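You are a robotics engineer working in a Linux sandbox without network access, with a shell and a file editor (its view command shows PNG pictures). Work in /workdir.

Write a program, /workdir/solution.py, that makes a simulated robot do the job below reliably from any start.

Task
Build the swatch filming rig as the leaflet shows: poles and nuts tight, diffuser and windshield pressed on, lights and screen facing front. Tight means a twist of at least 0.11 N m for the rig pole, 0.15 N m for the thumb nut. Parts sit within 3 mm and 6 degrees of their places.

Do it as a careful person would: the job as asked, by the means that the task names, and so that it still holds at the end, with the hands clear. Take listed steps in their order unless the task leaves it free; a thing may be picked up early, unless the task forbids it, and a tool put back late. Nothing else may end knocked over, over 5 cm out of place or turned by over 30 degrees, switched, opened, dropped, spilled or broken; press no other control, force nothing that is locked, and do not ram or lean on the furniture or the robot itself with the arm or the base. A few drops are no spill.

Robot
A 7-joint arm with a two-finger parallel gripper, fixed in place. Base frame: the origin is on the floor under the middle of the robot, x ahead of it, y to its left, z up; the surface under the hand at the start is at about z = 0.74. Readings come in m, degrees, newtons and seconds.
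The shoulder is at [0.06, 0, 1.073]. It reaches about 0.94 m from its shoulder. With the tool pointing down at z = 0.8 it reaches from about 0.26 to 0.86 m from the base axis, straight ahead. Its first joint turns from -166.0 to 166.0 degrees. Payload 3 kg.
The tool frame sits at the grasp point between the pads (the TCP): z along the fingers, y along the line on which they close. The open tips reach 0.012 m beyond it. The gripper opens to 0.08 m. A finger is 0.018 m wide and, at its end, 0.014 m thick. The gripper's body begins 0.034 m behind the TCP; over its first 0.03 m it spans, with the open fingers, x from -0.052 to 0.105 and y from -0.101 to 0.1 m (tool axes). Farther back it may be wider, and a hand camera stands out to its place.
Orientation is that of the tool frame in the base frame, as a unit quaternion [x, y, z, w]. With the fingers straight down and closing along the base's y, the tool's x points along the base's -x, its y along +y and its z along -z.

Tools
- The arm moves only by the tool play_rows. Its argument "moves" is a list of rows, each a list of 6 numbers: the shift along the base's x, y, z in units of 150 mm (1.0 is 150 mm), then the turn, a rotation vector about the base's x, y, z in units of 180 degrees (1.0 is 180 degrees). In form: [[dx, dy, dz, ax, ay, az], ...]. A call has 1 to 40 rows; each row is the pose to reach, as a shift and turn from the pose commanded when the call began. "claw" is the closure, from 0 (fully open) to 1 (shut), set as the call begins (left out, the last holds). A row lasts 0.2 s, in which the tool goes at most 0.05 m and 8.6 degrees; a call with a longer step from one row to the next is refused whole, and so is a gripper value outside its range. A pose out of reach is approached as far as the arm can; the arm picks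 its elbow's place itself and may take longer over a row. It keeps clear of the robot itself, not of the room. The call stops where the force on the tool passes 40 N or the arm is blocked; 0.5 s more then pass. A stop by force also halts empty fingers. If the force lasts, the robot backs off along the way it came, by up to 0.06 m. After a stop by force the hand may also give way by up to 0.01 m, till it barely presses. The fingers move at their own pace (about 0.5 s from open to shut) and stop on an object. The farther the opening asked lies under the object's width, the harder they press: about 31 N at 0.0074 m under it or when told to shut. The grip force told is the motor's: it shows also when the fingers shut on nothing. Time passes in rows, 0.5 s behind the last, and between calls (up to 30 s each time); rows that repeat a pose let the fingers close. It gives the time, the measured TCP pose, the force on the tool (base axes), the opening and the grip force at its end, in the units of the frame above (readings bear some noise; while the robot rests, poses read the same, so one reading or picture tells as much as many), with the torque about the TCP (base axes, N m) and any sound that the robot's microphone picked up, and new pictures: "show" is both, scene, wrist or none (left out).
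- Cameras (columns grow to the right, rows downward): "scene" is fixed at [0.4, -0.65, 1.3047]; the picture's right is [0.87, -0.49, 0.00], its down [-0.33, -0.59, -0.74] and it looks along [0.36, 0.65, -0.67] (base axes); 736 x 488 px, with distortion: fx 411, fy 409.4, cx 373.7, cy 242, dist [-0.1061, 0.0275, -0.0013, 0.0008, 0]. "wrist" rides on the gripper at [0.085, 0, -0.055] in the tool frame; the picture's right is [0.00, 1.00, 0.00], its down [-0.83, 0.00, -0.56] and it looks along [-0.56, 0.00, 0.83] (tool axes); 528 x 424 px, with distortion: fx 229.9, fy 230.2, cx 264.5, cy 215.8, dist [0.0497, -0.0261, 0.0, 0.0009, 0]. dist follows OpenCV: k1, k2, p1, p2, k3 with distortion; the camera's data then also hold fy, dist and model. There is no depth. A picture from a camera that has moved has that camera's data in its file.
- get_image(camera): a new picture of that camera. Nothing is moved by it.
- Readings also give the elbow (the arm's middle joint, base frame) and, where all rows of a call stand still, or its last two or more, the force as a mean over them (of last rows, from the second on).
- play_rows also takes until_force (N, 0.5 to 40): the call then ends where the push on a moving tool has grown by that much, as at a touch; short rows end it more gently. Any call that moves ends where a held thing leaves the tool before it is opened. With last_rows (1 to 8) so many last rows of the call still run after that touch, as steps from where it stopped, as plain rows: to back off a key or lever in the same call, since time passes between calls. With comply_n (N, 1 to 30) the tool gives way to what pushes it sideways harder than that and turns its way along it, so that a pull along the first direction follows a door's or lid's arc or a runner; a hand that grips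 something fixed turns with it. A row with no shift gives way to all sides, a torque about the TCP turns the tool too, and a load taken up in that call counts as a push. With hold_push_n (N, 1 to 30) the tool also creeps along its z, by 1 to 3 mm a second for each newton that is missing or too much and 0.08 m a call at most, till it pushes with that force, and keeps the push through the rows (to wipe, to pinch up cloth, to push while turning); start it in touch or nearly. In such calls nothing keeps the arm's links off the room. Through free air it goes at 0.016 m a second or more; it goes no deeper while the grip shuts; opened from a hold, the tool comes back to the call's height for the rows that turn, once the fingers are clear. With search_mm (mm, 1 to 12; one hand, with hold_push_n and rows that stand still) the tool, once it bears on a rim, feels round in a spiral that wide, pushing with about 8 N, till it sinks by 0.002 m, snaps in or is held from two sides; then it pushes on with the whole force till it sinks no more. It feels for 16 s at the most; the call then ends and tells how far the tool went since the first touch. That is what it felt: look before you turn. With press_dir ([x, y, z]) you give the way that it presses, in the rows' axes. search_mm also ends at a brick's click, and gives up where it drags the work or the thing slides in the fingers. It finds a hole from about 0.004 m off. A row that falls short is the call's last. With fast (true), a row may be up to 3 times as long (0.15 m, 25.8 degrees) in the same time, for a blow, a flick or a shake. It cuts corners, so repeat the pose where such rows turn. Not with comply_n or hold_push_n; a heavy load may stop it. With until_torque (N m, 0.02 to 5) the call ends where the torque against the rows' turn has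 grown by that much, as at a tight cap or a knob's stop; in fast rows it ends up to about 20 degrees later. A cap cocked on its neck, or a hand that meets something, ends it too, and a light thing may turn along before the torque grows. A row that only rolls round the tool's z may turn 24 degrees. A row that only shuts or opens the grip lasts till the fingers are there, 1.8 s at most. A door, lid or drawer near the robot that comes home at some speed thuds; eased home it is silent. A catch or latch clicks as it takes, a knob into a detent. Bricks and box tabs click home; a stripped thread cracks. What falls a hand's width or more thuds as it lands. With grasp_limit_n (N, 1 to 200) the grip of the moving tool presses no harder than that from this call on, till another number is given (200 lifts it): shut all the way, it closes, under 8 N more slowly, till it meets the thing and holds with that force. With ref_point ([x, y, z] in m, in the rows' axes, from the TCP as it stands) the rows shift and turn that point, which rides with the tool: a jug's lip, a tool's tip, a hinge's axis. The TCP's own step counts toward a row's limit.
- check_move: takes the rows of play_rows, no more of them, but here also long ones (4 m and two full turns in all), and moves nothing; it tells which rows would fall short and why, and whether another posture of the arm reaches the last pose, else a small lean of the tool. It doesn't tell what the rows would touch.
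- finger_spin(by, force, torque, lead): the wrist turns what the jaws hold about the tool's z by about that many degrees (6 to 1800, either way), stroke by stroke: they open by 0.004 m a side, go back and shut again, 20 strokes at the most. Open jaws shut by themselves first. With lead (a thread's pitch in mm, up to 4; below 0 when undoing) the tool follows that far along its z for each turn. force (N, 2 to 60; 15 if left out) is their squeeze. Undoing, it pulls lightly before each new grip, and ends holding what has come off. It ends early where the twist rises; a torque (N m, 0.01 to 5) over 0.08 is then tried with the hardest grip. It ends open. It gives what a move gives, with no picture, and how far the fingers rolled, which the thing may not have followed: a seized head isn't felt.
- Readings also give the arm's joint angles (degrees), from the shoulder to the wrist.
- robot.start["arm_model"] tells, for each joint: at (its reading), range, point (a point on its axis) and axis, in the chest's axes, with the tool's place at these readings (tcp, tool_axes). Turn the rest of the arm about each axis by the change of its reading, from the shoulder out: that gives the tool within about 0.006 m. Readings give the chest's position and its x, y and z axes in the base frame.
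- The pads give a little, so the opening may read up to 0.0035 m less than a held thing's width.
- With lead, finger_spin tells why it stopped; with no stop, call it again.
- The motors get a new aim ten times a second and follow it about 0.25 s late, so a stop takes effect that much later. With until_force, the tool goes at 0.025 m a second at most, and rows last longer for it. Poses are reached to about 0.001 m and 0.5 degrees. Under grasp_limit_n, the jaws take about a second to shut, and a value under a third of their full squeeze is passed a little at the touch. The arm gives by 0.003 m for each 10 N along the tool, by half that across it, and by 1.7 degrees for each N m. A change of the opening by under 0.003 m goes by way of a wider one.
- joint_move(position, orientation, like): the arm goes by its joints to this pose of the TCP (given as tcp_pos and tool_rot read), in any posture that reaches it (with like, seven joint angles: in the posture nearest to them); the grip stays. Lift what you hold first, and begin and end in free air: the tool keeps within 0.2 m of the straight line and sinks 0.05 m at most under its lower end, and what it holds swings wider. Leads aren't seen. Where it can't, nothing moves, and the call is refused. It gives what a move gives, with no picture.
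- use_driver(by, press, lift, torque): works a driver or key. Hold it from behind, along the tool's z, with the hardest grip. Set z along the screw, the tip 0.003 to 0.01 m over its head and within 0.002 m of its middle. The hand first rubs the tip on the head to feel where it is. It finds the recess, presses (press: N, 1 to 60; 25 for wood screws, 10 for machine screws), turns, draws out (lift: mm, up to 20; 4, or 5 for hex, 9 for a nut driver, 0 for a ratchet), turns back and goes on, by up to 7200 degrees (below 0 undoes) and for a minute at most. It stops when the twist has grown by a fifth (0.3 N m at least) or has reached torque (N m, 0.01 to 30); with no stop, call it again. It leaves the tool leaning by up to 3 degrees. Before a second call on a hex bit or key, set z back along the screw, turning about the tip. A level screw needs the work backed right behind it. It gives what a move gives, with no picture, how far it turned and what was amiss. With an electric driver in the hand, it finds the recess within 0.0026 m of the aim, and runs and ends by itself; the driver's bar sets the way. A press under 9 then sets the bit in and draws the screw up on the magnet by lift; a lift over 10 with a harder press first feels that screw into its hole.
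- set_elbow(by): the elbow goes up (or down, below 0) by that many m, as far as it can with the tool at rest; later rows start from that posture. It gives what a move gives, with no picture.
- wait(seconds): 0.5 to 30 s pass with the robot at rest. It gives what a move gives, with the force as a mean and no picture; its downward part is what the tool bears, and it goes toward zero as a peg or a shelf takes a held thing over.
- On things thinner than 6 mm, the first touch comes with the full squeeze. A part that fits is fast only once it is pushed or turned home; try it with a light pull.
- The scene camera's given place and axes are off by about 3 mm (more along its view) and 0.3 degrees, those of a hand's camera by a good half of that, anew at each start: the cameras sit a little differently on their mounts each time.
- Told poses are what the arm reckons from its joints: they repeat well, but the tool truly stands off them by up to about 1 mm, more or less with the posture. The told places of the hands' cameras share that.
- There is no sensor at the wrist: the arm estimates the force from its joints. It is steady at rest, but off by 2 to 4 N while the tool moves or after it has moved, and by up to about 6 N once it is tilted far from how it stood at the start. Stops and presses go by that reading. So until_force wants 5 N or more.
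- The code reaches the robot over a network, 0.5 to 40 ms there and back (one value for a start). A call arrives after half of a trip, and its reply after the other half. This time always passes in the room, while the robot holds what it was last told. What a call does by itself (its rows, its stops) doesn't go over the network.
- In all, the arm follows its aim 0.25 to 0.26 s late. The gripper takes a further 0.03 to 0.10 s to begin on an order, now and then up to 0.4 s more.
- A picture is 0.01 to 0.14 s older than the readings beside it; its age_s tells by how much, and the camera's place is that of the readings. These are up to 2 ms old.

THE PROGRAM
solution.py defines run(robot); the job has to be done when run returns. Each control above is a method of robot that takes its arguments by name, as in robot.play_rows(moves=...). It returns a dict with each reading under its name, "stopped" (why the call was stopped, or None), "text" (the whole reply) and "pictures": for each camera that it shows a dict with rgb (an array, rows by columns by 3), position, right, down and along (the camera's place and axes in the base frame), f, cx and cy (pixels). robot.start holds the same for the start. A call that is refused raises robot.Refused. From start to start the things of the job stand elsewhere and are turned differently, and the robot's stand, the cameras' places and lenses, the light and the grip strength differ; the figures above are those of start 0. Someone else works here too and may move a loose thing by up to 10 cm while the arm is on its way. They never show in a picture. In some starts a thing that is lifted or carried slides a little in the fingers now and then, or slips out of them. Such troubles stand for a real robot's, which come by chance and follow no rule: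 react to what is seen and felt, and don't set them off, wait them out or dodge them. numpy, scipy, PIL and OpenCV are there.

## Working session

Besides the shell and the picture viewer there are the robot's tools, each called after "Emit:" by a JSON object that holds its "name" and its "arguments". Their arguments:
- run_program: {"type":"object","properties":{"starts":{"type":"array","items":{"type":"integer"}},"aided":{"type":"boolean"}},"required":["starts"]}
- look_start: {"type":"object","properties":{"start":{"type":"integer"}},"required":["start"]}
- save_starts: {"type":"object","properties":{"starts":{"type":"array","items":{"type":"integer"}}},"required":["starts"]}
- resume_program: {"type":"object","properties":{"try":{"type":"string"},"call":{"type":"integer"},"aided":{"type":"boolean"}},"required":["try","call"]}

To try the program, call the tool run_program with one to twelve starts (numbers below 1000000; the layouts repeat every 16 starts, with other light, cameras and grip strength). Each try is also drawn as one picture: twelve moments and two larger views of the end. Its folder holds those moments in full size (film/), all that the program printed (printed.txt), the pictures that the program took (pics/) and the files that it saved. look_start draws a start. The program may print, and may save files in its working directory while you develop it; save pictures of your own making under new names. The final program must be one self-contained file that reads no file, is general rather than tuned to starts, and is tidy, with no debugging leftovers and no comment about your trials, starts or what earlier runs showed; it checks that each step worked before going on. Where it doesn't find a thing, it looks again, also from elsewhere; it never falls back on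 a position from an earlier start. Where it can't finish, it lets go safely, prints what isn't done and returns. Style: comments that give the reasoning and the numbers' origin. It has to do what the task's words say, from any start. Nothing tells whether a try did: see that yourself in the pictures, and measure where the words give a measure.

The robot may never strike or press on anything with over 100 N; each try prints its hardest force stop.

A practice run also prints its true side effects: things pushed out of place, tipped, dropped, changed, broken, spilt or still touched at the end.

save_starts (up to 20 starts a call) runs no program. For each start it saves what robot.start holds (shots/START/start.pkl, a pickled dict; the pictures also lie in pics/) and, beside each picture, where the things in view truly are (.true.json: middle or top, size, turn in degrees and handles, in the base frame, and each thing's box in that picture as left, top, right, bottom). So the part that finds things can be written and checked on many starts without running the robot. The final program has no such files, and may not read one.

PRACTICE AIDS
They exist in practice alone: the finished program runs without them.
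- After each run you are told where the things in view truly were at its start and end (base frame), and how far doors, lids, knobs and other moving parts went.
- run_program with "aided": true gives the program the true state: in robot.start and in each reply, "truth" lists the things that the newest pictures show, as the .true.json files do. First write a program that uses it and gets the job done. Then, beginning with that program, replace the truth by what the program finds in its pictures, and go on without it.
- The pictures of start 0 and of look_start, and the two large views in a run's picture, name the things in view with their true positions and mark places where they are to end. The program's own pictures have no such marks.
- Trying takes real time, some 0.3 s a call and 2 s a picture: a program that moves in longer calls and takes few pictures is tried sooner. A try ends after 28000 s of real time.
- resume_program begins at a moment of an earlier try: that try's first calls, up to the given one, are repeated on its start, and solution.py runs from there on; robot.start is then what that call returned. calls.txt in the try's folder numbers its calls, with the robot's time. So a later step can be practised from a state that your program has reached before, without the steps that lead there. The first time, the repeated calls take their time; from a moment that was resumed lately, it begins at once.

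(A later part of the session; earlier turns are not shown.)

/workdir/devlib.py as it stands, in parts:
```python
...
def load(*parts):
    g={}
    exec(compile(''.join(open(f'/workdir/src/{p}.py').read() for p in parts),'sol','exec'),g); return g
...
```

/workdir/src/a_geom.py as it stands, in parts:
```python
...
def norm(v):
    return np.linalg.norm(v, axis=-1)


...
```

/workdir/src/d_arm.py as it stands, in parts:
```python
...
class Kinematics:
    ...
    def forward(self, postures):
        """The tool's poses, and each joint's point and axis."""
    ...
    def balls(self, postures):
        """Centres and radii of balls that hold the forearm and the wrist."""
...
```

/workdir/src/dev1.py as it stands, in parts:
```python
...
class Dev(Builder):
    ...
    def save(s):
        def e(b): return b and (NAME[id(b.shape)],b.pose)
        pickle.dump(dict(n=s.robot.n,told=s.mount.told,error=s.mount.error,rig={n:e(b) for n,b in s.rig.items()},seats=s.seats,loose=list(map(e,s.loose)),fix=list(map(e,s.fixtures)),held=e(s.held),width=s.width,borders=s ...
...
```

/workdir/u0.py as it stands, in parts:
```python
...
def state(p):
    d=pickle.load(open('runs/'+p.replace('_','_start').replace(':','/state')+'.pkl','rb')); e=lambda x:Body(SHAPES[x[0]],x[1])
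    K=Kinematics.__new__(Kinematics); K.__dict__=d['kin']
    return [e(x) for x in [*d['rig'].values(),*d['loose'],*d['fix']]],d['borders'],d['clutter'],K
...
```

```bash
cd /workdir; cat src/e_plan.py
```

```text
# ----------------------------------------------------------------------------- planning

SLACK = 6.0         # room between each open finger and the part
BACK_OFF = 25.0     # the last stretch of an approach runs along the fingers
AMPLE = 25.0        # more clearance than this earns nothing
AWKWARD = 3.0       # a pick that costs more than this has little room or is near a joint's end
REGRASP = 3.0       # the cost of having to take hold of a part once more
LOW = 40.0          # things lower than this pass under the hand's body, and don't topple if shoved
CHANCE = np.random.default_rng(0)

Grasps = namedtuple("Grasps", "poses width cost")
# What to do next with a part. tool: the hand's pose in the part's frame when it comes to it with
# that gap. Then it either shoves the part a way, or holds it at grasp and takes it to the rig,
# or to a target on the table if there is one.
Plan = namedtuple("Plan", "cost tool gap posture way grasp width target", defaults=[np.inf] + [None] * 7)


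def opening(width):
    return int(min(FULL_GAP, round(width + 2 * SLACK)))


@functools.cache
def grasps_of(kind):
    """Tool poses in a part's frame: every grip from all round its closing axis, at several depths."""
    pad = np.array([(x, 0, z) for x in spread(-8, 8, 2) for z in spread(-5, 11, 2)])
    found = []
    for grip in kind.grips:
        sides = [side for across in (Z, np.cross(Z, grip.axis)) for side in (across, -across)]
        poses = []
        for tilt, anchor in itertools.product(np.arange(0, 360, 7.5), grip.anchors):
            ahead = turn(grip.axis, tilt)[:3, 2]
            lifts = [0 * Z] + [by * up for up in sides if dot(up, ahead) < -0.55 for by in (3, 6, 9, 10.5, 12)]
            for lift, closing in itertools.product(lifts, (grip.axis, -grip.axis)):
                poses.append(shift(anchor + lift - 3 * ahead))
                poses[-1][:3, :3] = np.stack([np.cross(closing, ahead), closing, ahead], 1)
        poses = np.array(poses)
        hand = hand_shape(round(grip.width))
        poses = poses[gaps_to(poses, hand.bounds[2:], kind.points).min(1) > 1.9]
        poses = poses[carry_each(poses, hand.corners[:16])[:, 2].min(1) > kind.sunk]
        pressed = [kind.distance(carry_each(poses, pad + side * (grip.width / 2 - 1.2) * Y).transpose(0, 2, 1)) < 0
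                   for side in (-1, 1)]
        cover = np.min(np.sum(pressed, 2), 0)
        cover = cover / cover.max()
        found += [(pose, grip.width, grip.cost + kind.dislike(pose) + 3 * (1 - share) ** 2)
                  for pose, share in zip(poses, cover) if share > 0.25]
    return Grasps(*map(np.array, zip(*found)))


def above_table(poses, gap):
    return (poses[..., 2, :3] @ hand_shape(gap).corners.T).min(-1) + poses[..., 2, 3] > TABLE + 1.2


def grasps_on_table(kind, up):
    """Which of a part's grasps are level and clear of the table while it has the given axis up."""
    poses = kind.resting(up) @ kind.alike[:, None] @ grasps_of(kind).poses
    return ((np.abs(poses[..., 2, 1]) < 0.05) & above_table(poses, 0)).any(0)


def gaps_to(poses, bounds, points):
    """How far the points keep from each of the boxes that ride on each pose (up to a few cm)."""
    gaps = np.full((len(poses), len(bounds)), 2 * AMPLE, np.float32)
    middles, halves = bounds.mean(1).astype(np.float32), (bounds[:, 1] - bounds[:, 0]).astype(np.float32) / 2
    points = points.astype(np.float32)
    for first in range(0, len(poses), 24):
        part = poses[first:first + 24]
        back = inv(part).astype(np.float32)
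        centres, extents = carry_each(part, middles), np.abs(part[:, :3, :3]) @ halves.T + AMPLE + 6
        lows, highs = (centres - extents).min(0).T, (centres + extents).max(0).T
        for k, (middle, half) in enumerate(zip(middles, halves)):
            near = points[((points > lows[k]) & (points < highs[k])).all(1)]
            if len(near):
                excess = np.abs(carry_each(back, near) - middle[:, None]) - half[:, None]
                gaps[first:first + 24, k] = outside(excess.transpose(0, 2, 1)).min(1)
    return gaps


def thinned(points, step):
    return points[np.unique((points // step).astype(int), axis=0, return_index=True)[1]]


def contortion(postures):
    """The cost of an elbow swung aside or a twisted forearm, from which the arm gets away only by wide swings."""
    return (postures[:, 2] / 60) ** 2 + (postures[:, 4] / 115) ** 4


class Room:
    """What the arm has to keep clear of: the table, the bodies on it and the walls.

    squeeze: by how much the usual safety margins are cut, for a tight spot. whim: a side on which the
    camera is unwelcome, so that what has failed isn't tried in just the same way again.
    """

    def __init__(self, kinematics, bodies, borders, clutter=np.zeros((0, 3)), squeeze=0, whim=0 * Z):
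        # Any border of the table is taken for a wall, unless the robot stands beyond it.
        self.kinematics, self.borders, self.squeeze, self.whim = kinematics, borders, squeeze, whim
        self.walls = [(normal, offset) for normal, offset in borders if offset > 0]
        points = np.concatenate([body.points for body in bodies] + [clutter])
        self.points = thinned(points[np.argsort(-points[:, 2])], 5)

    def box_gaps(self, poses, shape):
        corners = carry_each(poses, shape.corners).reshape(len(poses), 3, -1, 8)
        gaps = gaps_to(poses, shape.bounds, self.points)
        for normal, offset in self.walls:
            gaps = np.minimum(gaps, offset - np.einsum("c,ncbk->nbk", normal, corners).max(2))
        return gaps, corners[:, 2].min(2) - TABLE

    def clearance(self, poses, postures, gap, held=None, close=False):
        """The room to spare about hand and arm, after allowing for how well each bit is known."""
        gaps, heights = self.box_gaps(poses, hand_shape(gap))
        spare = [np.minimum(gaps, heights)[:, :4].min(1) - 1.2, gaps[:, 4:].min(1) - 6, 2.5 * heights[:, 4:].min(1) - 10]
        if close:
            # In close work the fingers are near what was measured, so less will do, and least under their tips.
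            spare[:1] = 25 * spare[0], 3 * gaps_to(shift(8 * Z) @ poses, hand_shape(gap).bounds[:4], self.points).min(1) - 4
        centres, radii = self.kinematics.balls(postures)
        high = self.points[self.points[:, 2] > (centres[..., 2] - radii).min() - AMPLE]
        if len(high):
            spare.append((KDTree(high).query(centres, distance_upper_bound=100)[0] - radii).min(1))
        spare += [(offset - centres @ normal - radii).min(1) for normal, offset in [(-Z, -TABLE), *self.walls]]
        if held is not None:
            spare.append(np.min(self.box_gaps(poses @ held.pose, held.shape), (0, 2)) - 2)
        return np.minimum(np.min(spare, 0) + self.squeeze, AMPLE)

    def in_free_air(self, poses, postures):
        return np.all([self.clearance(poses, postures, gap) >= AMPLE for gap in (0, FULL_GAP)], 0)

    def costs(self, poses, gap):
        """How awkward it is to open or shut the fingers at each pose, and the postures for it."""
        costs, postures = np.full(len(poses), np.inf), np.zeros((len(poses), 7))
        tilt = angle(poses[:, :3, 2], -Z)
        left = np.flatnonzero((tilt < 95) & above_table(poses, gap))
        if len(left):
            postures[left], ease = self.kinematics.inverse(poses[left])
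            left, ease = left[ease > 0.2], ease[ease > 0.2]
        spare = np.full(len(left), AMPLE)
        for back, up in ((0, 0), (BACK_OFF, 0), (BACK_OFF, 50)):
            if len(left):
                there = shift(up * Z) @ poses[left] @ shift(-back * Z)
                near, easy = self.kinematics.follow(there, postures[left])
                ease, spare = np.minimum(ease, easy), np.minimum(spare, self.clearance(there, near, gap, close=True))
                keep = (ease > 0.2) & (spare > 0)
                left, ease, spare = left[keep], ease[keep], spare[keep]
        if len(left):
            camera_low = np.maximum(-poses[left, 2, 0], 0)
            costs[left] = (4 * (1 - np.minimum(ease, 1)) ** 2 + 4 * (1 - spare / AMPLE) ** 3 + 6 * np.exp(-spare / 3)
                           + 0.5 * (tilt[left] / 45) ** 2 + camera_low + contortion(postures[left]))
        return costs + np.maximum(poses[:, :3, 0] @ self.whim, 0), postures

    def grasp_costs(self, kind, pose, loose, upright=False, span=0, wanted=True):
        """For each grasp of a part at a pose: its cost, and the best tool pose and posture among those alike."""
        grasps = grasps_of(kind)
        poses = pose @ kind.alike[:, None] @ grasps.poses
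        costs, postures = np.full(poses.shape[:2], np.inf), np.zeros(poses.shape[:2] + (7,))
        usable = (np.abs(poses[..., 2, 1]) * loose < 0.05 + askew(pose)) & wanted
        if upright:
            usable &= (poses[..., 2, 2] < -0.999) & (norm(grasps.poses[:, :2, 3]) < 0.1)
        for width in set(grasps.width):
            chosen = usable & (grasps.width == width)
            costs[chosen], postures[chosen] = self.costs(poses[chosen], opening(max(width, span)))
        # A part that is held far from its middle may swivel between the pads.
        costs += np.abs(np.cross(poses[..., :3, 3] - carry(pose, kind.middle), poses[..., :3, 1])[..., 2]) / 60
        best = costs.argmin(0), np.arange(costs.shape[1])
        return costs[best] + grasps.cost / 2, poses[best], postures[best]

    def headroom(self, spots):
        """How far it is from each spot to the nearest thing that isn't low."""
        return KDTree(self.points[self.points[:, 2] > TABLE + LOW, :2]).query(spots[..., :2])[0]

    def free_spots(self, radius, count=3):
        """Roomy places on the table at a handy distance, the best first."""
        spots = np.mgrid[-200:900:20, -900:900:20].reshape(2, -1).T.astype(float)
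        distance = norm(spots - self.kinematics.shoulder[:2])
        free = KDTree(self.points[:, :2]).query(spots)[0]
        inside = np.min([offset - spots @ normal[:2] for normal, offset in self.borders], 0)
        worth = np.minimum(free, radius + 40) + np.minimum(self.headroom(spots), 190) / 2 - np.abs(distance - 560) / 3
        worth += np.minimum(inside, 130)
        worth[(inside < radius + 25) | (free < 0.6 * radius + 15) | (free > 200) | (distance < 360)] = -np.inf
        chosen = []
        while len(chosen) < count and np.isfinite(worth.max()):
            chosen.append(spots[worth.argmax()])
            worth[norm(spots - chosen[-1]) < 110] = -np.inf
        return chosen

    def viewpoint(self, target, views, others):
        """The tool pose and posture from which a look at some points adds most to the given views."""
        last, middle = views[-1], target.mean(0)
        eye = carry(inv(last.carrier), last.eye)
        sideways = unit(np.cross(middle - self.kinematics.shoulder, Z))
        poses = np.array([
            shift(middle - distance * (turn(Z, yaw) @ turn(Y, elevation))[:3, 0]) @ turn(sideways, outward)
            @ turn(Z, yaw + askew) @ turn(Y, min(elevation - 45, 0)) @ DOWN @ shift(-eye)
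            for distance, elevation, yaw, askew, outward
            in itertools.product((150, 200, 260, 340), (35, 55), range(0, 360, 20), (-25, 0, 25), (0, 25))])

        def knowledge(eyes):
            # Left and right edges check each other, so a picture tells most about the sideways direction.
            level = unit(np.cross(eyes - middle, Z))
            axes = np.stack([level, np.cross(level, unit(eyes - middle)) / 2.5], 2)
            return axes @ axes.transpose(0, 2, 1) / (100 + norm(eyes - middle))[:, None, None] ** 2

        eyes = carry_each(poses, eye[None])[..., 0]
        known = knowledge(np.array([view.eye for view in views])).sum(0)
        shown = last.sees(carry(last.carrier, carry_each(inv(poses), target).transpose(0, 2, 1)), margin=15).mean(1)
        costs = np.log(np.einsum("nii->n", inv(known + knowledge(eyes))[:, :2, :2])) + 4 * (1 - shown)
        postures, ease = self.kinematics.inverse(poses)
        costs += 2 * (1 - np.minimum(ease, 1)) ** 2 + np.abs(postures[:, 4]) / 200 + contortion(postures)
        costs += poses[:, :3, 0] @ self.whim / 4
        best = np.inf, None
        for k in np.argsort(costs):
            if costs[k] < best[0] and ease[k] > 0.2 and self.in_free_air(poses[[k]], postures[[k]])[0]:
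                hidden = np.any([other.blocks(eyes[k], target + 5 * unit(eyes[k] - target), 0) for other in others], 0)
                best = min(best, (costs[k] + 4 * hidden.mean(), k))
        return None if best[1] is None else (poses[best[1]], postures[best[1]])

    def route(self, start, start_posture, end, end_posture, gap, held=None):
        """The lowest clear way between two poses, as (pose, posture) stops for moves by the joints."""
        def raised(pose, posture, level):
            inward = unit((self.kinematics.shoulder - pose[:3, 3]) * (X + Y))
            poses = np.array([shift((level - pose[2, 3]) * Z + by * inward) @ pose for by in (0, 30, 60, 100, -50)])
            postures, ease = self.kinematics.follow(poses, posture)
            return [(p, q) for p, q, e in zip(poses, postures, ease) if e > 0.15 and level > pose[2, 3] + 10][:1]

        def strayed(posture):
            """Up to three stops, each the nearest to the free air overhead of some picked at random about the last."""
            overhead = (start[:3, 3] + end[:3, 3] + self.kinematics.shoulder) / 3 * (X + Y) + (TABLE + 560) * Z
            for _ in range(CHANCE.integers(4)):
                postures = np.clip(posture + CHANCE.uniform(-25, 25, (20, 7)), *self.kinematics.limits + [[10], [-10]])
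                postures[:, 3] = np.clip(postures[:, 3], 60, 155)
                poses = self.kinematics.forward(postures)[0]
                best = norm(poses[:, :3, 3] - overhead).argmin()
                posture = postures[best]
                yield poses[best], posture

        def ways():
            for level in np.arange(min(start[2, 3], end[2, 3]), TABLE + 560, 40):
                yield *raised(start, start_posture, level), *raised(end, end_posture, level)
            # Near a joint's end the hand can't rise as it stands; then stops are picked at random.
            for _ in range(200 * bool(best[0] < -8)):
                yield *strayed(start_posture), *reversed([*strayed(end_posture)])

        best = -np.inf, None
        for way in ways():
            stops = [(start, start_posture), *way, (end, end_posture)]
            path = np.concatenate([np.linspace(a, b, 2 + int(np.abs((b - a) / [1, 1, 2, 1, 3, 3, 6]).max() / 1.2))
                                   for (_, a), (_, b) in zip(stops, stops[1:])])
            poses = self.kinematics.forward(path)[0]
            spare = self.clearance(poses, path, gap, held)
            # Near its ends a way can't have more room than the ends have.
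            wanted = np.min([np.full(len(path), AMPLE - 5)] + [
                spare[k] - 3 + 0.15 * norm(poses[:, :3, 3] - poses[k, :3, 3]) for k in (0, -1)], 0)
            margin = (spare - wanted).min()
            if margin >= 0:
                return stops[1:]
            if margin > best[0] and spare.min() > min(spare[0], spare[-1], 3) - 3:
                best = margin, stops[1:]
        return best[1]


def cheapest(plans):
    return min(plans, key=lambda plan: plan.cost, default=Plan())


def plan_transfer(room, part, goal, upright, spots=None):
    """The first move on the cheapest way to a goal.

    The way leads over the table if no grasp suits both ends, or if spots are given for that.
    """
    kind, grasps = part.shape, grasps_of(part.shape)
    place = room.grasp_costs(kind, goal, False, upright)[0]
    picks = [(0, *room.grasp_costs(kind, part.pose, True))]
    if picks[0][1].min() > AWKWARD:
        picks += [(span, *room.grasp_costs(kind, part.pose @ by, True, span=span)) for by, span in kind.rough]
    easiest = min(pick[1].min() for pick in picks)

    def transfers(onward, target):
        for (nudge, _), (span, costs, poses, postures) in zip([(np.eye(4), 0), *kind.rough], picks):
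            # The fingers turn a part more surely by its flat sides than by its ends.
            costs = costs + onward + bool(span) * np.where(grasps.width > grasps.width.min(), 5, 1)
            k = costs.argmin()
            yield Plan(costs[k], inv(part.pose) @ poses[k], opening(max(grasps.width[k], span)), postures[k], None,
                       inv(part.pose @ nudge) @ poses[k], grasps.width[k], target)

    best, stages = next(transfers(place, None)) if spots is None else Plan(), []
    spots = room.free_spots(kind.radius) if spots is None else spots
    # The axis that is up as the part is let go, and as it is taken again. One that has fallen over may have to
    # be turned round as it lies; so near the table the hand can't tip it fully, and lets it fall the rest.
    now, ways = part.pose[2, :3].round(), [(up, up, 1.5) for up in kind.steady]
    if now[2] < 1:
        ways += [(unit(up + np.tan(np.radians(by)) * side), up, 1.5) for up, by, side in kind.tips if up[2] > now[2]]
        ways += [(now, now, 2 * REGRASP)] * all((now != up).any() for up in kind.steady)
    for spot, (left, up, reluctance) in itertools.product(spots, ways):
        if best.cost <= easiest + place.min() + REGRASP + reluctance + len(stages) / 8:
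            continue
        # Only those grasps are worked out that lead here, or on from here.
        come = [grasps_on_table(kind, other) for _, other, _ in ways if (other != up).any()]
        come += [costs < min(costs.min() + 2, np.sort(costs)[60]) if (up == now).all() else costs < np.inf
                 for _, costs, _, _ in picks]
        go = [place < np.inf] + [grasps_on_table(kind, other) for other, rest, _ in ways if (rest != up).any()]
        for yaw in range(0, 360 // (len(kind.alike) if abs(left[2]) == 1 else 1), 30):
            pose, rest = (shift(*spot, 0) @ turn(Z, yaw) @ kind.resting(axis) for axis in (left, up))
            if room.box_gaps(pose[None], kind)[0].min() > 12:
                stages.append((pose, room.grasp_costs(kind, pose, True, wanted=np.any(come, 0))[0],
                               room.grasp_costs(kind, rest, True, wanted=np.any(go, 0))[0]))
        # What it costs to get the part to its goal from each grasp, with one more change of grip each round.
        to_go = place
        for _ in range(3):
            options = [(leave + REGRASP + (take + to_go).min(), pose) for pose, leave, take in stages]
            to_go = np.min([place] + [onward for onward, _ in options], 0)
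        best = cheapest([best] + [plan for option in options for plan in transfers(*option)])
    if easiest > AWKWARD + REGRASP and part.points[:, 2].max() < TABLE + LOW:
        def cost_at(pose):
            # Even where it still can't be gripped, it is better off farther from the tall things.
            gain = np.diff([room.headroom(carry(at, kind.middle)) for at in (part.pose, pose)])[0]
            return min(room.grasp_costs(kind, pose, True)[0].min(), 40 - gain / 5 if gain > 5 else np.inf)

        shove = plan_shove(room, part, cost_at, 80)
        best = cheapest([best, shove._replace(cost=shove.cost + REGRASP + place.min())])
    return best


def plan_shove(room, body, cost_at, farthest):
    """The best way to shove a body along the table, given the cost of working with it at a pose."""
    def room_at(way):
        return Body(body.shape, shift(way) @ body.pose).distance(room.points).min()

    points, up, plans = body.points - body.middle, body.pose[2, :3], []
    for by in range(0, 360, 90 if yaw_sector(body.shape, up) else 30):
        # Two fingers apart, square to a face, keep the body from turning.
        yaw = turn(Z, bearing(body.pose[:3, np.abs(up).argmin()]) + by)
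        ahead, across = yaw[:3, :2].T
        gap = int(min(FULL_GAP, 0.4 * np.ptp(points @ across)))
        face = body.middle * (X + Y) + (points @ ahead).min() * ahead + (TABLE + 7) * Z
        # Where no finger fits behind the bar, they rest on the rear half of its top and drag it.
        leads = [5, 7, 10, 14] + [-17] * (body.shape is BAR)
        leads, leans, flips = np.array(list(itertools.product(leads, range(-30, 21, 10), (0, 180)))).T
        poses = np.array([shift(face - (9 + lead) * ahead + (lead < 0) * (np.ptp(points[:, 2]) - 1) * Z)
                          @ yaw @ turn(Y, lean) @ turn(Z, flip) @ DOWN @ shift(-12 * Z)
                          for lead, lean, flip in zip(leads, leans, flips)])
        costs, postures = Room(room.kinematics, [body], room.borders, room.points, room.squeeze).costs(poses, gap)
        for length in range(10, farthest + 1, 10):
            way = length * ahead
            if np.isinf(costs.min()) or room_at(way) < min(room_at(0 * way), 3 + length / 6) or not within(
                    room.borders, body.points + way, 10).all():
                break
            both = np.maximum(costs, room.costs(shift(way) @ poses, gap)[0]) + np.where(leads < 0, 4, leads / 100)
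            k = both.argmin()
            plans.append(Plan(both[k] + length / 50 + cost_at(shift(way) @ body.pose), inv(body.pose) @ poses[k], gap,
                              postures[k], way + max(leads[k], 2) * ahead))
    return cheapest(plans)
```

```bash
cd /workdir; cat src/b_parts.py
```

```text
# ----------------------------------------------------------------------------- the kit
# Sizes are measured on close pictures of the parts. A part's x runs to the right and its y to
# the back as the leaflet draws it, z up from its lowest face; the two rings have z along the
# direction in which they shine.

# Where a part may be pinched: closing axis, width there, points between the pads, reluctance.
Grip = namedtuple("Grip", "axis width anchors cost", defaults=[0.0])
# How a part may be found: the axis that points up, and how high it stands in which holder.
Rest = namedtuple("Rest", "up height holder", defaults=[0.0, None])


class Kind(Shape):
    """A kind of part.

    steady: how it may be set down. tips: how it comes to rest if let go leaning so far to one side.
    rough: turns that the shutting fingers may give it, with the width that they then span. turns: in how
    many turns about z it fits alike. sunk: fingers keep above this z. dislike: what a grasp costs extra,
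    given the tool's pose in the part's frame. telltale: the side with print or a hole, if little else
    tells its top from its bottom. leans: turns about its pivot in which it can rest in a socket or slot.
    """

    def __init__(self, name, *solids, rests=(Rest(Z),), steady=(), tips=(), grips=(), rough=(), turns=1, sunk=-99,
                 dislike=lambda tool: 0, telltale=None, pivot=0 * Z, leans=(), **more):
        super().__init__(*solids, **more)
        self.name, self.rests, self.steady, self.grips, self.rough = name, rests, steady, grips, rough
        self.tips, self.sunk, self.dislike, self.telltale = tips, sunk, dislike, telltale
        self.pivot, self.leans = pivot, [0 * Z, *leans]
        self.alike = np.array([turn(Z, 360 * k / turns) for k in range(turns)])

    def leaning(self, lean):
        return nudged(np.eye(4), 0, lean, self.pivot)

    def resting(self, up, height=0.0):
        """Its pose when it rests over the base frame's origin with the given axis up."""
        pose = turn(X, 180) if up[2] < -0.999 else turn(unit(np.cross(up, Z)), angle(up, Z))
        x, y, _ = carry(pose, self.middle)
        return shift(-x, -y, TABLE + height - carry(pose, self.points)[:, 2].min()) @ pose


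def rests(*ups):
    return [Rest(up) for up in ups]


DECK = 24.0                     # height of the foot's top
STUD_X, STUD_Y = 95.0, 30.0     # the foot's two studs
POLE_BODY = 75.0
BAR_TOP = 16.0
SOCKET_X = 60.0                 # the bar's outer sockets; a third lies between them
PEG, PEG_LENGTH = 11.4, 12.0    # the square peg of the microphone and both lights
RING_PEG_END = 147.0            # from the ring light's centre
RING_LEAN = 8.5                 # how far it can lean in its socket and still rest there
RING_FACE, GROOVE = 16.0, 3.0
DIFFUSER_RADIUS = 59.0
ROUND = 24                      # the turns in which a round part is tried

PARTS_BLOCK = Shape(Box((-83, 27), 44, (-6, 12.5), "wood", 2.0))
FILTER_HOLDER = Shape(Box(60, 40, (-4, 15), "wood", 2.0))
PHONE_STAND = Shape(Box(100, 56, (-6, 20.5), "wood", 2.0))
REMOTE_HOLDER = Kind("remote's holder", Box(50, 40, (-4, 12), "wood", 2.0), turns=2)

FOOT = Kind(
    "rig foot", Box(230, 120, (0, DECK), "dark", 1.0),
    *[Round([(3, DECK), (3, 32), (2.2, 33)], at=(x, STUD_Y)) for x in (-STUD_X, STUD_X)],
    marks=[rim(62, 25, (0, 20, DECK - 0.5)), rim(76, 11, (0, -40, DECK - 0.5)), rim(32, 12, (80, -30, DECK - 0.5))],
    step=6)
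POLE = Kind(
    "rig pole", Round([(11, 0), (11, POLE_BODY)], "metal"), Round([(3, POLE_BODY), (3, 98), (2, 99)]),
    rests=rests(Z, X), steady=[Z], turns=ROUND, grips=[Grip(Y, 22, [66 * Z, 52 * Z])])
BATTERY = Kind(
    "battery pack", Box(60, 23, (0, 34), "white", 2.5), rests=rests(Z, Y, X), steady=[Z], turns=2,
    tips=[(Z, 15, Y), (Y, 15, -Z)], grips=[Grip(Y, 23, [20 * Z]), Grip(X, 60, [20 * Z], 0.5)], telltale=Z)
BAR = Kind(
    "cross bar", Box(220, 26, (0, BAR_TOP), "dark", 1.0),
    marks=[rim(size, size, (x, 0, BAR_TOP - 0.5))
           for size, places in ((12.5, (-SOCKET_X, 0, SOCKET_X)), (7, (-STUD_X, STUD_X))) for x in places],
    rough=[(nudged(np.eye(4), 0, by * X, -13 * np.sign(by) * Y), 26) for by in (-10, -5, 5, 10)],
    rests=rests(Z, Y), steady=[Z], turns=2,
    grips=[Grip(Y, 26, [8 * Z]), *[Grip(Y, 26, [(-x, 0, 8), (x, 0, 8)], cost) for x, cost in ((30, 1), (60, 5), (95, 14))]])
NUT = Kind(
    "thumb nut", Round([(12.7, 0), (12.7, 15.8)], "red", bevel=1.0), rests=rests(Z, X), steady=[Z], turns=ROUND,
    tips=[(Z, 30, X), (X, 15, -Z)], grips=[Grip(Y, 25.5, [7.5 * Z])], telltale=-Z)
# How the microphone's peg is turned is seen in the hand, unless the camera leans over its head.
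MICROPHONE = Kind(
    "microphone", Box(PEG, PEG, (0, PEG_LENGTH), bevel=0.5), Round([(10.4, PEG_LENGTH), (10.4, 45)], "blue", bevel=1.2),
    Round([(7.9, 45), (7.9, 64), (5.5, 69)], "metal"), rests=rests(Z, X), steady=[Z], turns=4,
    grips=[Grip(turn(Z, by)[:3, 0], 20.8, [34 * Z]) for by in range(0, 90, 15)],
    dislike=lambda tool: 8 * (tool[2, 0] > 0.01))
FILL_LIGHT = Kind(
    "fill light", Box(PEG, PEG, (0, PEG_LENGTH), bevel=0.5), Round([(8.5, PEG_LENGTH), (8.5, 30)]),
    Box(39.6, (-8.2, 13.8), (30, 70), "dark", 1.0),
    *[Box((20 * side, 23 * side), (-16, 2), (30, 70), "dark", 0.4) for side in (-1, 1)],
    *[Box((16.3 * side, 20 * side), (-16, -13), (30, 70), "dark", 0.4) for side in (-1, 1)],
    Box(40, (-16, -8), (30, 33), "dark", 0.4), decals=[Box(34, (-9, -7), (33, 67), "diodes")],
    rests=[Rest(Z, 6, PARTS_BLOCK), *rests(-Y, Y, X, -X, -Z, Z)], steady=[-Y, Y, Z], tips=[(-Y, 15, -Z)],
    grips=[Grip(X, 46, [(0, -6, 54)]), Grip(Y, 30, [(x, -1.1, 54) for x in (-12, 12)], 12)])
FILTER = Kind(
    "colour filter", Box(38, 3, (0, 50), "orange", 0.3), rests=[Rest(Z, 4, FILTER_HOLDER), Rest(Y)], steady=[Y],
    turns=2, grips=[Grip(Y, 3, [42 * Z]), Grip(X, 38, [42 * Z, 49 * Z], 2.0)])
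WINDSHIELD = Kind(
    "foam windshield", Round([(12, 0), (14.1, 3), (14.6, 17), (14.2, 28.5), (11, 33.7), (1, 35.5)], "pink"),
    rests=rests(Z, X), steady=[Z], tips=[(Z, 15, X)], turns=ROUND, grips=[Grip(Y, 28, [17 * Z])], telltale=-Z)
# The ring light's face lies at the bottom of a groove, which takes the diffuser with 1 mm of play.
RING_LIGHT = Kind(
    "ring light", Round([(62, 0), (62, RING_FACE + GROOVE)], "dark", bore=60.7, bevel=0),
    Round([(40.2, 0), (40.2, RING_FACE + GROOVE)], "dark", bore=38, bevel=0),
    Round([(60.3, RING_FACE), (60.3, RING_FACE + 0.5)], "cream", bore=40.6, bevel=0),
    Round([(61, 0), (61, RING_FACE)], "dark", bore=40),
    Box(22, (PEG_LENGTH - RING_PEG_END, -60), (0, RING_FACE), "dark"),
    Box(PEG, (-RING_PEG_END, PEG_LENGTH - RING_PEG_END), (8 - PEG / 2, 8 + PEG / 2), bevel=0.5),
    creases=False, sought=("dark", "cream"), rests=rests(Z, -Z), steady=[Z, -Z],
    grips=[Grip(X, 22, [(0, -78, 8), (0, -90, 8)]), Grip(X, 24, [(-50, 0, 9), (50, 0, 9)], 2.0)],
    pivot=(PEG_LENGTH / 2 - RING_PEG_END) * Y, leans=RING_LEAN * np.array([X, -X, Z, -Z]),
    dislike=lambda tool: max(abs(tool[2, 3] - 8) - 7, 0))
RING_STEM = Shape(*RING_LIGHT.solids[4:], creases=False)
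DIFFUSER = Kind(
    "diffuser ring", Round([(DIFFUSER_RADIUS, 0), (DIFFUSER_RADIUS, 11)], "milky", bore=41), steady=[Z], turns=ROUND,
    sunk=GROOVE, grips=[Grip(X, 18, [(50, 0, 6.3), (50, 0, 7.3)])], dislike=lambda tool: angle(tool[:3, 2], -Z) / 4)
REMOTE = Kind(
    "shutter remote", Box(30, 9.5, (0, 50), "yellow", 2.5), decals=[Box(15, 10, (26, 42), "dark"), Box(9, 10, (11, 20))],
    rests=[Rest(Z), Rest(Z, 4, REMOTE_HOLDER), *rests(Y, X)], steady=[Z], turns=2,
    rough=[(turn(Z, by), 32) for by in (-40, -20, 20, 40)],
    grips=[Grip(X, 30, [36 * Z, 47 * Z]), Grip(Y, 9.5, [40 * Z], 1.0)])
PHONE = Kind(
    "phone", Box(74, 9, (0, 146), "teal", 3.0), decals=[Box(70, (-5, -4), (3, 143), "dark")], sought=("dark", "teal"),
    rests=[Rest(Z, 6, PHONE_STAND), *rests(-Y, Y, Z)], steady=[Z, -Y], pivot=7 * Z, leans=(6 * X, -6 * X),
    grips=[Grip(X, 74, [125 * Z, 105 * Z, 80 * Z]), Grip(Y, 9, [125 * Z], 1.0)])
# The leaflet is a board that leans back by 30 degrees. It is found by its dark last picture.
LEAFLET = Shape(Box(420, (0, 3), (-1, 304), bevel=0), step=8)
LEAFLET_PICTURE = Kind("leaflet", Box((61, 191), (-0.3, 0), (11.5, 78.5), "dark", 0),
                       sought=("dark", "red", "teal", "pink"), rests=[Rest(turn(X, 30)[:3, 2], 17)])

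# One step of the leaflet. seat: the part's place in the foot's frame. guides: what it has to
# meet. entry: how far it slides from the first touch to its seat. torque: how tight, in N m.
Step = namedtuple("Step", "name kind seat guides entry torque", defaults=[0.0])
BAR_SEAT = shift(0, STUD_Y, DECK + POLE_BODY)
SOCKET = BAR_SEAT @ shift(0, 0, BAR_TOP - PEG_LENGTH)
RING_SEAT = SOCKET @ shift(0, RING_FACE / 2, RING_PEG_END) @ turn(X, 90)
# The leaflet's panels, in order. Within a panel the order is free; the low part had best come
# first, as the tall ones would be in the hand's way.
PANELS = [
    [Step("battery pack", BATTERY, shift(0, 20, 12), ["foot"], 12),
     Step("left pole", POLE, shift(-STUD_X, STUD_Y, DECK), ["foot"], 9, 0.11),
     Step("right pole", POLE, shift(STUD_X, STUD_Y, DECK), ["foot"], 9, 0.11)],
    [Step("cross bar", BAR, BAR_SEAT, ["left pole", "right pole"], 24)],
    [Step("left nut", NUT, BAR_SEAT @ shift(-STUD_X, 0, BAR_TOP), ["left pole", "cross bar"], 8, 0.15),
     Step("right nut", NUT, BAR_SEAT @ shift(STUD_X, 0, BAR_TOP), ["right pole", "cross bar"], 8, 0.15)],
    [Step("fill light", FILL_LIGHT, SOCKET @ shift(SOCKET_X, 0, 0), ["cross bar"], PEG_LENGTH),
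     Step("microphone", MICROPHONE, SOCKET @ shift(-SOCKET_X, 0, 0), ["cross bar"], PEG_LENGTH)],
    [Step("colour filter", FILTER, SOCKET @ shift(SOCKET_X, -10.5, 33), ["fill light"], 37),
     Step("windshield", WINDSHIELD, SOCKET @ shift(-SOCKET_X, 0, 44), ["microphone"], 24)],
    [Step("ring light", RING_LIGHT, RING_SEAT, ["cross bar"], PEG_LENGTH)],
    [Step("diffuser", DIFFUSER, RING_SEAT @ shift(0, 0, RING_FACE), ["ring light"], GROOVE)],
    [Step("shutter remote", REMOTE, shift(80, -30, 8), ["foot"], 16),
     Step("phone", PHONE, shift(0, -40, 6), ["foot"], 18)]]
STEPS = [step for panel in PANELS for step in panel]
PANEL_OF = {step.name: number for number, panel in enumerate(PANELS) for step in panel}
```

```bash
cd /workdir; grep -n "def slide_in_hand" -A62 src/f_find.py; cat sm.sh lg.sh
```

```text
236:def slide_in_hand(held, first, views, downs):
237-    """How a held part has moved since the first picture, or None. All is in the tool's frame.
238-
239-    It may have slid in one of the given directions and swivelled between the pads; a ring that is
240-    held by its wall can also droop.
241-    """
242-    kind = held.shape
243-    by_wall = kind in (RING_LIGHT, DIFFUSER) and abs(held.middle[1]) > 20
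244-    slack = (2, 1, 2, 3, 3, 3) if by_wall else (2, 0.1, 2, 0.1, 3, 0.1)
245-
246-    def fitted(pose, these, *widths):
247-        body = Body(kind, pose)
248-        fit([body], these, slack, about=0 * Z, widths=widths)
249-        return body.pose
250-
251-    def way(pose):
252-        return norm(carry(pose, kind.points[:60]) - carry(before, kind.points[:60])).max()
253-
254-    def worth(pose, these=views):
255-        return rate(Body(kind, pose), these, [])[0] / (1 + way(pose) / 150)
256-
257-    # Comparing fit with fit cancels the errors of the model and the camera.
258-    before = fitted(held.pose, [first], 2, 1.5)
259-    as_planned = worth(before, [first]) > SEEN
260-    # The shutting fingers may have pushed it aside.
261-    downs = downs if as_planned else [*downs, *np.cross(downs[0], [Y, -Y])]
262-    starts = [shift(by * down) @ turn(Y, swivel) @ before for swivel in range(-20, 21, 5)
263-              for by, down in [(0, Z), *itertools.product((3, 6, 9, 12), downs)]]
264-    starts += [turn(axis, by) @ before for axis in (X, Z) for by in (-8, -4, 4, 8) if by_wall]
265-    likely = sorted((fitted(start, views[:1], 8, 4) for start in starts), key=worth)[-3:]
266-    now = max((fitted(pose, views, 2.5, 2, 1.5) for pose in [before, *likely]), key=worth)
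267-    print("   slide", kind.name, "%.2f %.2f / %.2f %.2f way %.1f" % (worth(before, [first]), worth(now, [first]), worth(before), worth(now), way(now)), (now @ inv(before))[:3, 3].round(1), rotvec(now @ inv(before)).round(1))
268-    # The ring light fills the picture; a smaller part has to fit clearly better before a move is believed.
269-    margin = 0 if kind is RING_LIGHT else 0.15 * worth(before) + 0.03
270-    # What would fit the first picture better as well is a fault of the model.
271-    margin += as_planned * max(worth(now, [first]) - worth(before, [first]), 0)
272-    return now @ inv(before) if way(now) > 0.7 and worth(now) > max(worth(before) + margin, SEEN) else None
273-
274-
275-def table_borders(views, leaflet, foot):
276-    """The table's edges as (outward normal, offset): the straight lines beyond which it is darker."""
277-    levels = [np.where(view.unhidden > view.silhouette([leaflet]) + 0.5, view.tone[..., 0], np.nan) for view in views]
278-    standing = np.r_[foot.points, leaflet.points]
279-
280-    def border(yaw):
281-        out, along = turn(Z, bearing(leaflet.pose[:3, 0]) + yaw)[:3, :2].T
282-        offsets, sideways = (standing @ out).max() + np.arange(0, 500, CELL), foot.middle @ along + spread(-500, 500, 20)
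283-        lines = TABLE * Z + offsets[:, None, None] * out + sideways[:, None] * along
284-        level = np.array([view.sample(lines, image) for view, image in zip(views, levels)])
285-        drop = level[:, :-4] - level[:, 4:]
286-        share = (drop > 0.12).sum((0, 2)) / (np.isfinite(drop).sum((0, 2)) + 10)
287-        return share.max(), out, offsets[share.argmax() + 2]
288-
289-    frames = [[border(askew + side) for side in range(0, 360, 90)] for askew in range(-20, 21)]
290-    best = max(frames, key=lambda frame: sum(share for share, *_ in frame))
291-    return [(out, offset) for share, out, offset in best if share > 0.45]
292-
293-
294-def other_things(views, bodies, borders):
295-    """Points in whatever else stands on the table: where no picture sees through to a plain surface."""
296-    def busy(view):
297-        steps = cv2.morphologyEx(view.tone, cv2.MORPH_GRADIENT, np.ones((3, 3)))
298-        marked = (steps[..., 0] > 0.2) | (norm(view.tone[..., 1:]) > 0.14)
r=$1; shift; for s in "$@"; do echo -n "== $s: "; sh lg.sh ${r}_$s . ZZZ "Trying|RECOVER|DONE|Error|Trouble|REFUSED|Interr|thud|passed|blocked" 100 | sed 's/joint_move REFUSED.*/REF/; s/play_rows.*stops so far/stop/; s/ as it was thought to stand//' | tr '\n' ';' | sed 's/Trying again: the //g; s/.;RECOVER//g' | cut -c1-900; echo; done
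# usage: lg.sh run_start from to [grep]
sed -n "/${2:-.}/,/${3:-ZZZ}/p" runs/$(echo $1 | sed 's/_/_start/')/printed.txt | grep -v '^  File\|^    [a-z~^ ]\|^ *$' | grep -E "${4:-.}" | sed 's/  */ /g; s/ sd .*//; s/t: [0-9.]* | p: [^|]*| //; s/F: [^|]*| mean force/mF/; s/stopped in row/row/; s/FORCE ro/FORCE/; s/array//; s/\(gap [0-9]*\..\)[0-9]*/\1/' | cut -c1-${5:-170}
```

```bash
cd /workdir; sh lg.sh 042_103 "pick microphone" "ZZZ" "." 260 | head -40; grep -h "REFUSED" runs/0{37,38,42}_*/printed.txt | sed 's/.*REFUSED//' | sort | uniq -c
```

```text
 pick microphone 333 cost 7.6 tilt 38 gap 33 [ 8. -0. 36.] [ 36. 42. -4. 109. 131. 11. 42.] None False
 confirm 337 filte=57 *micro=69
 fit MICROPHONE 1 1 [-1.75 0.07 -0. -0. 0. 0.34]
 confirm 341 filte=56 winds=67 *micro=56
 fit MICROPHONE 1 2 [ 0.29 -0.52 -0.03 -0. 0. 0.61]
 confirm 343 *micro=57
 fit MICROPHONE 1 3 [ 0.07 -0.26 -0.1 0. -0. 0.26]
 confirm 345 *micro=48
 fit MICROPHONE 1 4 [ 0.01 -0.28 -0.12 0. -0. -0.49]
 look 348 held true-est [ 1.09 0.26 -0.52] tilt 90 est 90 gap 19.7
 look 350 held true-est [0.81 0.53 0.78] tilt 90 est 90 gap 19.7
 slide microphone 0.47 0.47 / 0.44 0.47 way 3.1 [0.3 0. 0.5] [ 0. -4.6 -0. ]
 fit None 1 2 [ 0.18 0.04 -0.47 -0. -1.35 0.01]
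 peg 350 true 44.0 est 44
 look 355 held true-est [0.64 0.22 0.01] tilt 0 est 0 gap 19.7
 look 357 held true-est [ 1.01 -0.13 0.35] tilt 0 est 0 gap 19.7
 slide microphone 0.50 0.49 / 0.63 0.62 way 1.2 [-0.4 -0. 0.5] [-0. -0.9 0. ]
 fit None 1 4 [-0.58 -0.01 -0.09 -0.01 -2.62 0.01]
 peg 357 true 75.0 est 78
 confirm 357
 fit FOOT 8 5 [ 0.11 0.07 0.27 0. 0. -0. ]
 fit BAR 1 5 [ 0.09 -0.01 -0. 0. -0. 0.01]
 down 360 [ 0.28 -0.01 0.26] [-0.07 -0.03 -0.05] F: [0.8, -1.5, -1.6] | gap: 0.0197 | row 15: FORCE r
 look 361 held true-est [ 1.08 -0.09 0.3 ] tilt 0 est 0 gap 19.7
 down true-goal [-0.35 -0.13 -0.78] 79.0 0 ('foot', ([-0.24, 0.42, -0.77]), 82.0, 0)
 down 362 [ 0.38 -0.11 0.26] [-0.07 -0.03 -0.05] F: [1.0, -1.4, -2.1] | gap: 0.0197 | row 4: FORCE
 look 363 held true-est [1.07 0.05 0.31] tilt 0 est 0 gap 19.7
 down true-goal [-0.35 -0.13 -0.78] 79.0 0 ('foot', ([-0.24, 0.42, -0.77]), 82.0, 0)
 TRUE MOVE 366 microphone [607. 293. 750.] [406. 323. 877.] 0 tcp [389. 300. 894.]
 ! 369 joint_move REFUSED it found no way there; nothing moved
 ! 370 joint_move REFUSED it found no way there; nothing moved
 ! 371 joint_move REFUSED it found no way there; nothing moved
 ! 373 joint_move REFUSED it found no way there; nothing moved
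Trying again: the arm fell short (None).
RECOVER 373
 ! 374 joint_move REFUSED it found no way there; nothing moved
 ! 375 joint_move REFUSED it found no way there; nothing moved
 ! 376 joint_move REFUSED it found no way there; nothing moved
 ! 377 joint_move REFUSED it found no way there; nothing moved
Trying again: the arm fell short (None).
     50  it found no way there; nothing moved
```

```bash
cd /workdir; cat u0.py; python3 - <<E
import pickle,numpy as np
np.set_printoptions(precision=1,suppress=True,linewidth=200)
f=open('runs/042_start103/shots.pkl','rb')
while 1:
    try: c=pickle.load(f)
    except EOFError: break
    if c['n']>345: print(c['n'],c['joints'],c['tool'][:3,3],c['tool'][:3,2].round(2))
s=pickle.load(open('shots/7/start.pkl','rb')); print(s['arm_model']['range'], s['chest position'])
E
```

```text
from devlib import *; import time,os
from mont import mont,up
PARTS=['a_geom','b_parts','c_view','d_arm','e_plan']+(['f_find'] if os.path.exists('src/f_find.py') else [])
G=load(*PARTS); globals().update(G)
np.set_printoptions(precision=2,suppress=True,linewidth=200)
KINDS={k.name:k for k in G.values() if isinstance(k,Kind)}
SHAPES={n:k for n,k in G.items() if isinstance(k,Shape) and n.isupper()}
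NAME={id(k):n for n,k in SHAPES.items()}
W2=pickle.load(open('worlds2.pkl','rb'))
def world(i): return [Body(SHAPES[n],p) for n,p in W2[i%16][0]]
def survey(st,cal=True):
    S=loadall(SURV[st]); V=[]; m=None
    for c in S:
        if c['tag']=='scene': v=View(c,Mount(c,np.eye(4)),np.eye(4))
        else:
            T=told_pose(dict(tcp_pos=c['tcp'],tool_rot=c['rot'])); m=m or Mount(c,T); v=View(c,m,T,[Body(hand_in_view(80),T)])
        v.tag=c['tag']; v.truth=c['truth']; V.append(v)
    if cal:
        p=f'/tmp/mount{st}.npy'
        if os.path.exists(p): m.error[:]=np.load(p)
        else: calibrate([b for b in world(st) if b.shape is FOOT],[v for v in V if v.tag in('high','low')]); np.save(p,m.error)
    return V
def build_views(run):
    out=[]
    for c in loadall(f'runs/{run.replace("_","_start")}/shots.pkl'):
        m=Mount(c,c['tool']); m.told=c['mount']
        cov=[Body(hand_in_view(round(c['gap'])),c['tool'])]+([Body(SHAPES[c['held'][0]],c['tool']@c['held'][1])] if c['held'] else [])
        v=View(c,m,c['tool'],cov); v.n=c['n']; v.truth=c['truth']; v.bodies=[Body(SHAPES[n],p) for n,p in c['bodies']]; v.held=c['held'] and cov[1]; out.append(v)
    return out
def face(v,pose,o,ex,ey,xr,yr,s=6,grid=10,gamma=.6):
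    A,B=np.meshgrid(np.arange(xr[0],xr[1],1/s),np.arange(yr[1],yr[0],-1/s))
    P=carry(pose,np.array(o)+A[...,None]*ex+B[...,None]*ey)
    im=(np.clip(cv2.remap(v.rgb,v.project(P),None,cv2.INTER_CUBIC)*.85,0,1)**gamma*255).astype(np.uint8)
    for x in range(int(np.ceil(xr[0]/grid))*grid,xr[1],grid):
        for y in range(int(np.ceil(yr[0]/grid))*grid,yr[1],grid): cv2.drawMarker(im,(int((x-xr[0])*s),int((yr[1]-y)*s)),(0,255,0),0,4)
        cv2.putText(im,str(x),(int((x-xr[0])*s)-8,12),0,0.35,(0,255,255))
    for y in range(int(np.ceil(yr[0]/grid))*grid,yr[1],grid): cv2.putText(im,str(y),(0,int((yr[1]-y)*s)+4),0,0.35,(0,255,255))
    return im
def plan_view(B,bo=(),cl=np.zeros((0,3)),c=None,half=560,s=0.6,label=''):
    c=[b for b in B if b.shape is FOOT][0].middle if c is None else c; n=int(2*half*s); im=np.full((n,n,3),255,np.uint8)
    def px(P): return np.c_[(c[1]-P[:,1]+half)*s,(c[0]-P[:,0]+half)*s].astype(int)
    def put(P,f):
        P=P[np.argsort(P[:,2])]
        for p,z in zip(px(P),P[:,2]): cv2.circle(im,(int(p[0]),int(p[1])),1,f(min((z-740)/160,1)),-1)
    put(np.concatenate([b.points for b in B]),lambda h:(int(170-170*h),int(170-170*h),int(170+85*h)))
    put(cl,lambda h:(255,int(200-200*h),0)); put(np.array([[60,0,900.]]),lambda h:(0,160,0))
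    for nn,o in bo:
        p=px(np.array([nn*o+k*2000*np.cross(Z,nn) for k in(-1,1)])); cv2.line(im,tuple(map(int,p[0])),tuple(map(int,p[1])),(0,160,0))
    cv2.putText(im,label,(4,16),0,.6,(0,0,0)); return im
def state(p):
    d=pickle.load(open('runs/'+p.replace('_','_start').replace(':','/state')+'.pkl','rb')); e=lambda x:Body(SHAPES[x[0]],x[1])
    K=Kinematics.__new__(Kinematics); K.__dict__=d['kin']
    return [e(x) for x in [*d['rig'].values(),*d['loose'],*d['fix']]],d['borders'],d['clutter'],K
import glob
def last_state(i):
    r=sorted(glob.glob(f'runs/02[78]_start{48+i}'))[-1]; n=min(int(p.split('state')[1][:-4]) for p in glob.glob(r+'/state*.pkl') if not pickle.load(open(p,'rb'))['held'])
    return state(r[5:].replace('_start','_')+f':{n}')
def built(i,upto):
    B,bo,cl,K=last_state(i); foot=B[0]
    for s in STEPS[:upto]:
        c=[b for b in B if b.shape is s.kind and not hasattr(b,'done')]
        if not c: c=[Body(s.kind,None)]; B+=c
        c[0].pose=foot.pose@s.seat; c[0].done=1
    return B,bo,cl,K
348 [ 34.7  41.4  -3.1 109.  130.6  11.5  40.9] [604.6 292.  758.4] [ 0.4  0.4 -0.8]
350 [ 32.6  36.7  -0.2 111.4 125.2   8.8  45.3] [605.  291.8 793.6] [ 0.4  0.4 -0.8]
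355 [ 147.5   35.9  -95.1  154.1  141.8   33.6 -116.5] [400.9 317.7 937.7] [ 0.5  0.6 -0.6]
357 [ 139.2   37.1  -86.   153.7  148.2   37.3 -120.9] [400.6 316.9 903.2] [ 0.5  0.6 -0.6]
361 [ 133.    39.   -80.4  154.   148.9   44.1 -123.8] [401.1 316.6 879.2] [ 0.5  0.6 -0.6]
363 [ 133.    39.   -80.4  154.1  148.9   44.2 -123.8] [401.2 316.5 879.2] [ 0.5  0.6 -0.6]
366 [ 140.7   37.4  -87.9  157.9  146.9   43.1 -123.5] [388.6 300.5 894.5] [ 0.5  0.6 -0.6]
368 [ 153.6   37.  -102.4  158.7  137.    37.9 -116.2] [388.5 301.  944.6] [ 0.5  0.6 -0.6]
[[-164.0, 164.0], [-99.0, 99.0], [-164.0, 164.0], [6.0, 174.0], [-164.0, 164.0], [-33.0, 179.0], [-209.0, 119.0]] [-0.0001, -0.0, 1.0731]
```

```bash
cd /workdir; cat > x1.py <<'E'
from u0 import *
B,bo,cl,K=state('042_103:373')
for q in ([153.6,37.,-102.4,158.7,137.,37.9,-116.2],[152,44,-103,159,137,38,-111],[133,39,-80.4,154,148.9,44,-123.8]):
    q=np.array([q],float); T,P,A=K.forward(q); c,r=K.balls(q)
    print(T[0,:3,3],P[0].round()); print((norm((c[0]-K.shoulder)[:,:2])).round(),c[0,:,2].round(),r)
E
python3 x1.py; grep -n "" runs/042_start103/calls.txt | sed -n '366,376p' | cut -c1-260; ls runs/042_start103/film
```

```text
[388.51 301.03 944.46] [[  60.   -0. 1073.]
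 [  60.   -0. 1073.]
 [-110.   84. 1325.]
 [ -62.  150. 1336.]
 [ 242.  235. 1102.]
 [ 242.  235. 1102.]
 [ 342.  237. 1006.]]
[264. 302. 298. 341. 309. 270. 231. 225. 227. 239.] [1090. 1059. 1102. 1155. 1208. 1242. 1242. 1283. 1325. 1370.] [55 52 58 58 45 45 62 62 65 70]
[411.38 280.71 966.31] [[  60.   -0. 1073.]
 [  60.   -0. 1073.]
 [-134.  103. 1300.]
 [ -84.  168. 1313.]
 [ 246.  229. 1110.]
 [ 246.  229. 1110.]
 [ 356.  222. 1025.]]
[261. 301. 295. 336. 305. 268. 235. 236. 245. 265.] [1106. 1076. 1110. 1168. 1215. 1242. 1233. 1270. 1307. 1346.] [55 52 58 58 45 45 62 62 65 70]
[401.05 316.28 878.78] [[  60.   -0. 1073.]
 [  60.   -0. 1073.]
 [ -76.  145. 1318.]
 [ -23.  209. 1310.]
 [ 263.  253. 1044.]
 [ 263.  253. 1044.]
 [ 354.  253.  940.]]
[283. 321. 324. 366. 341. 310. 277. 274. 278. 287.] [1024.  993. 1044. 1094. 1149. 1188. 1193. 1238. 1282. 1330.] [55 52 58 58 45 45 62 62 65 70]
366:366 1035.7 s get_image
367:367 1036.6 s play_rows
368:368 1036.7 s get_image
369:369 1041.6 s joint_move
00_0s.png
01_24s.png
02_49s.png
03_102s.png
04_135s.png
05_174s.png
06_230s.png
07_345s.png
08_484s.png
09_656s.png
10_847s.png
11_1047s.png
```

View /workdir/runs/042_start103/film/11_1047s.png

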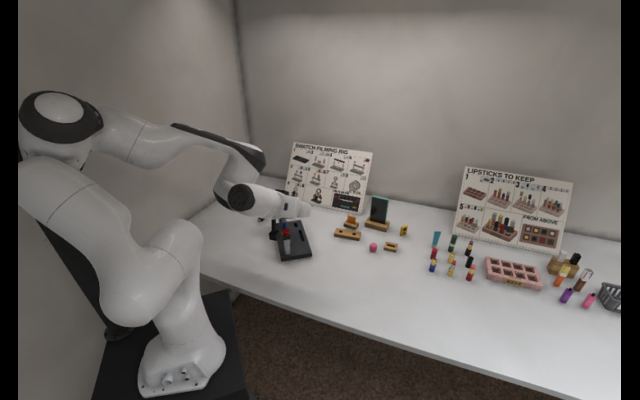

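```bash
cd /workdir; python3 - <<E
from PIL import Image
import glob
fs=['runs/042_start103/film/00_0s.png','runs/042_start103/film/03_102s.png']+[sorted(glob.glob(f'runs/042_start{s}/film/00*'))[0] for s in (104,108,110,127)]
W=Image.new('RGB',(640*3,400*2))
for i,f in enumerate(fs): W.paste(Image.open(f).point(lambda v:255*(v/255)**.6),(640*(i%3),400*(i//3)))
W.save('pics/a.png')
E
```

```text
(no output)
```

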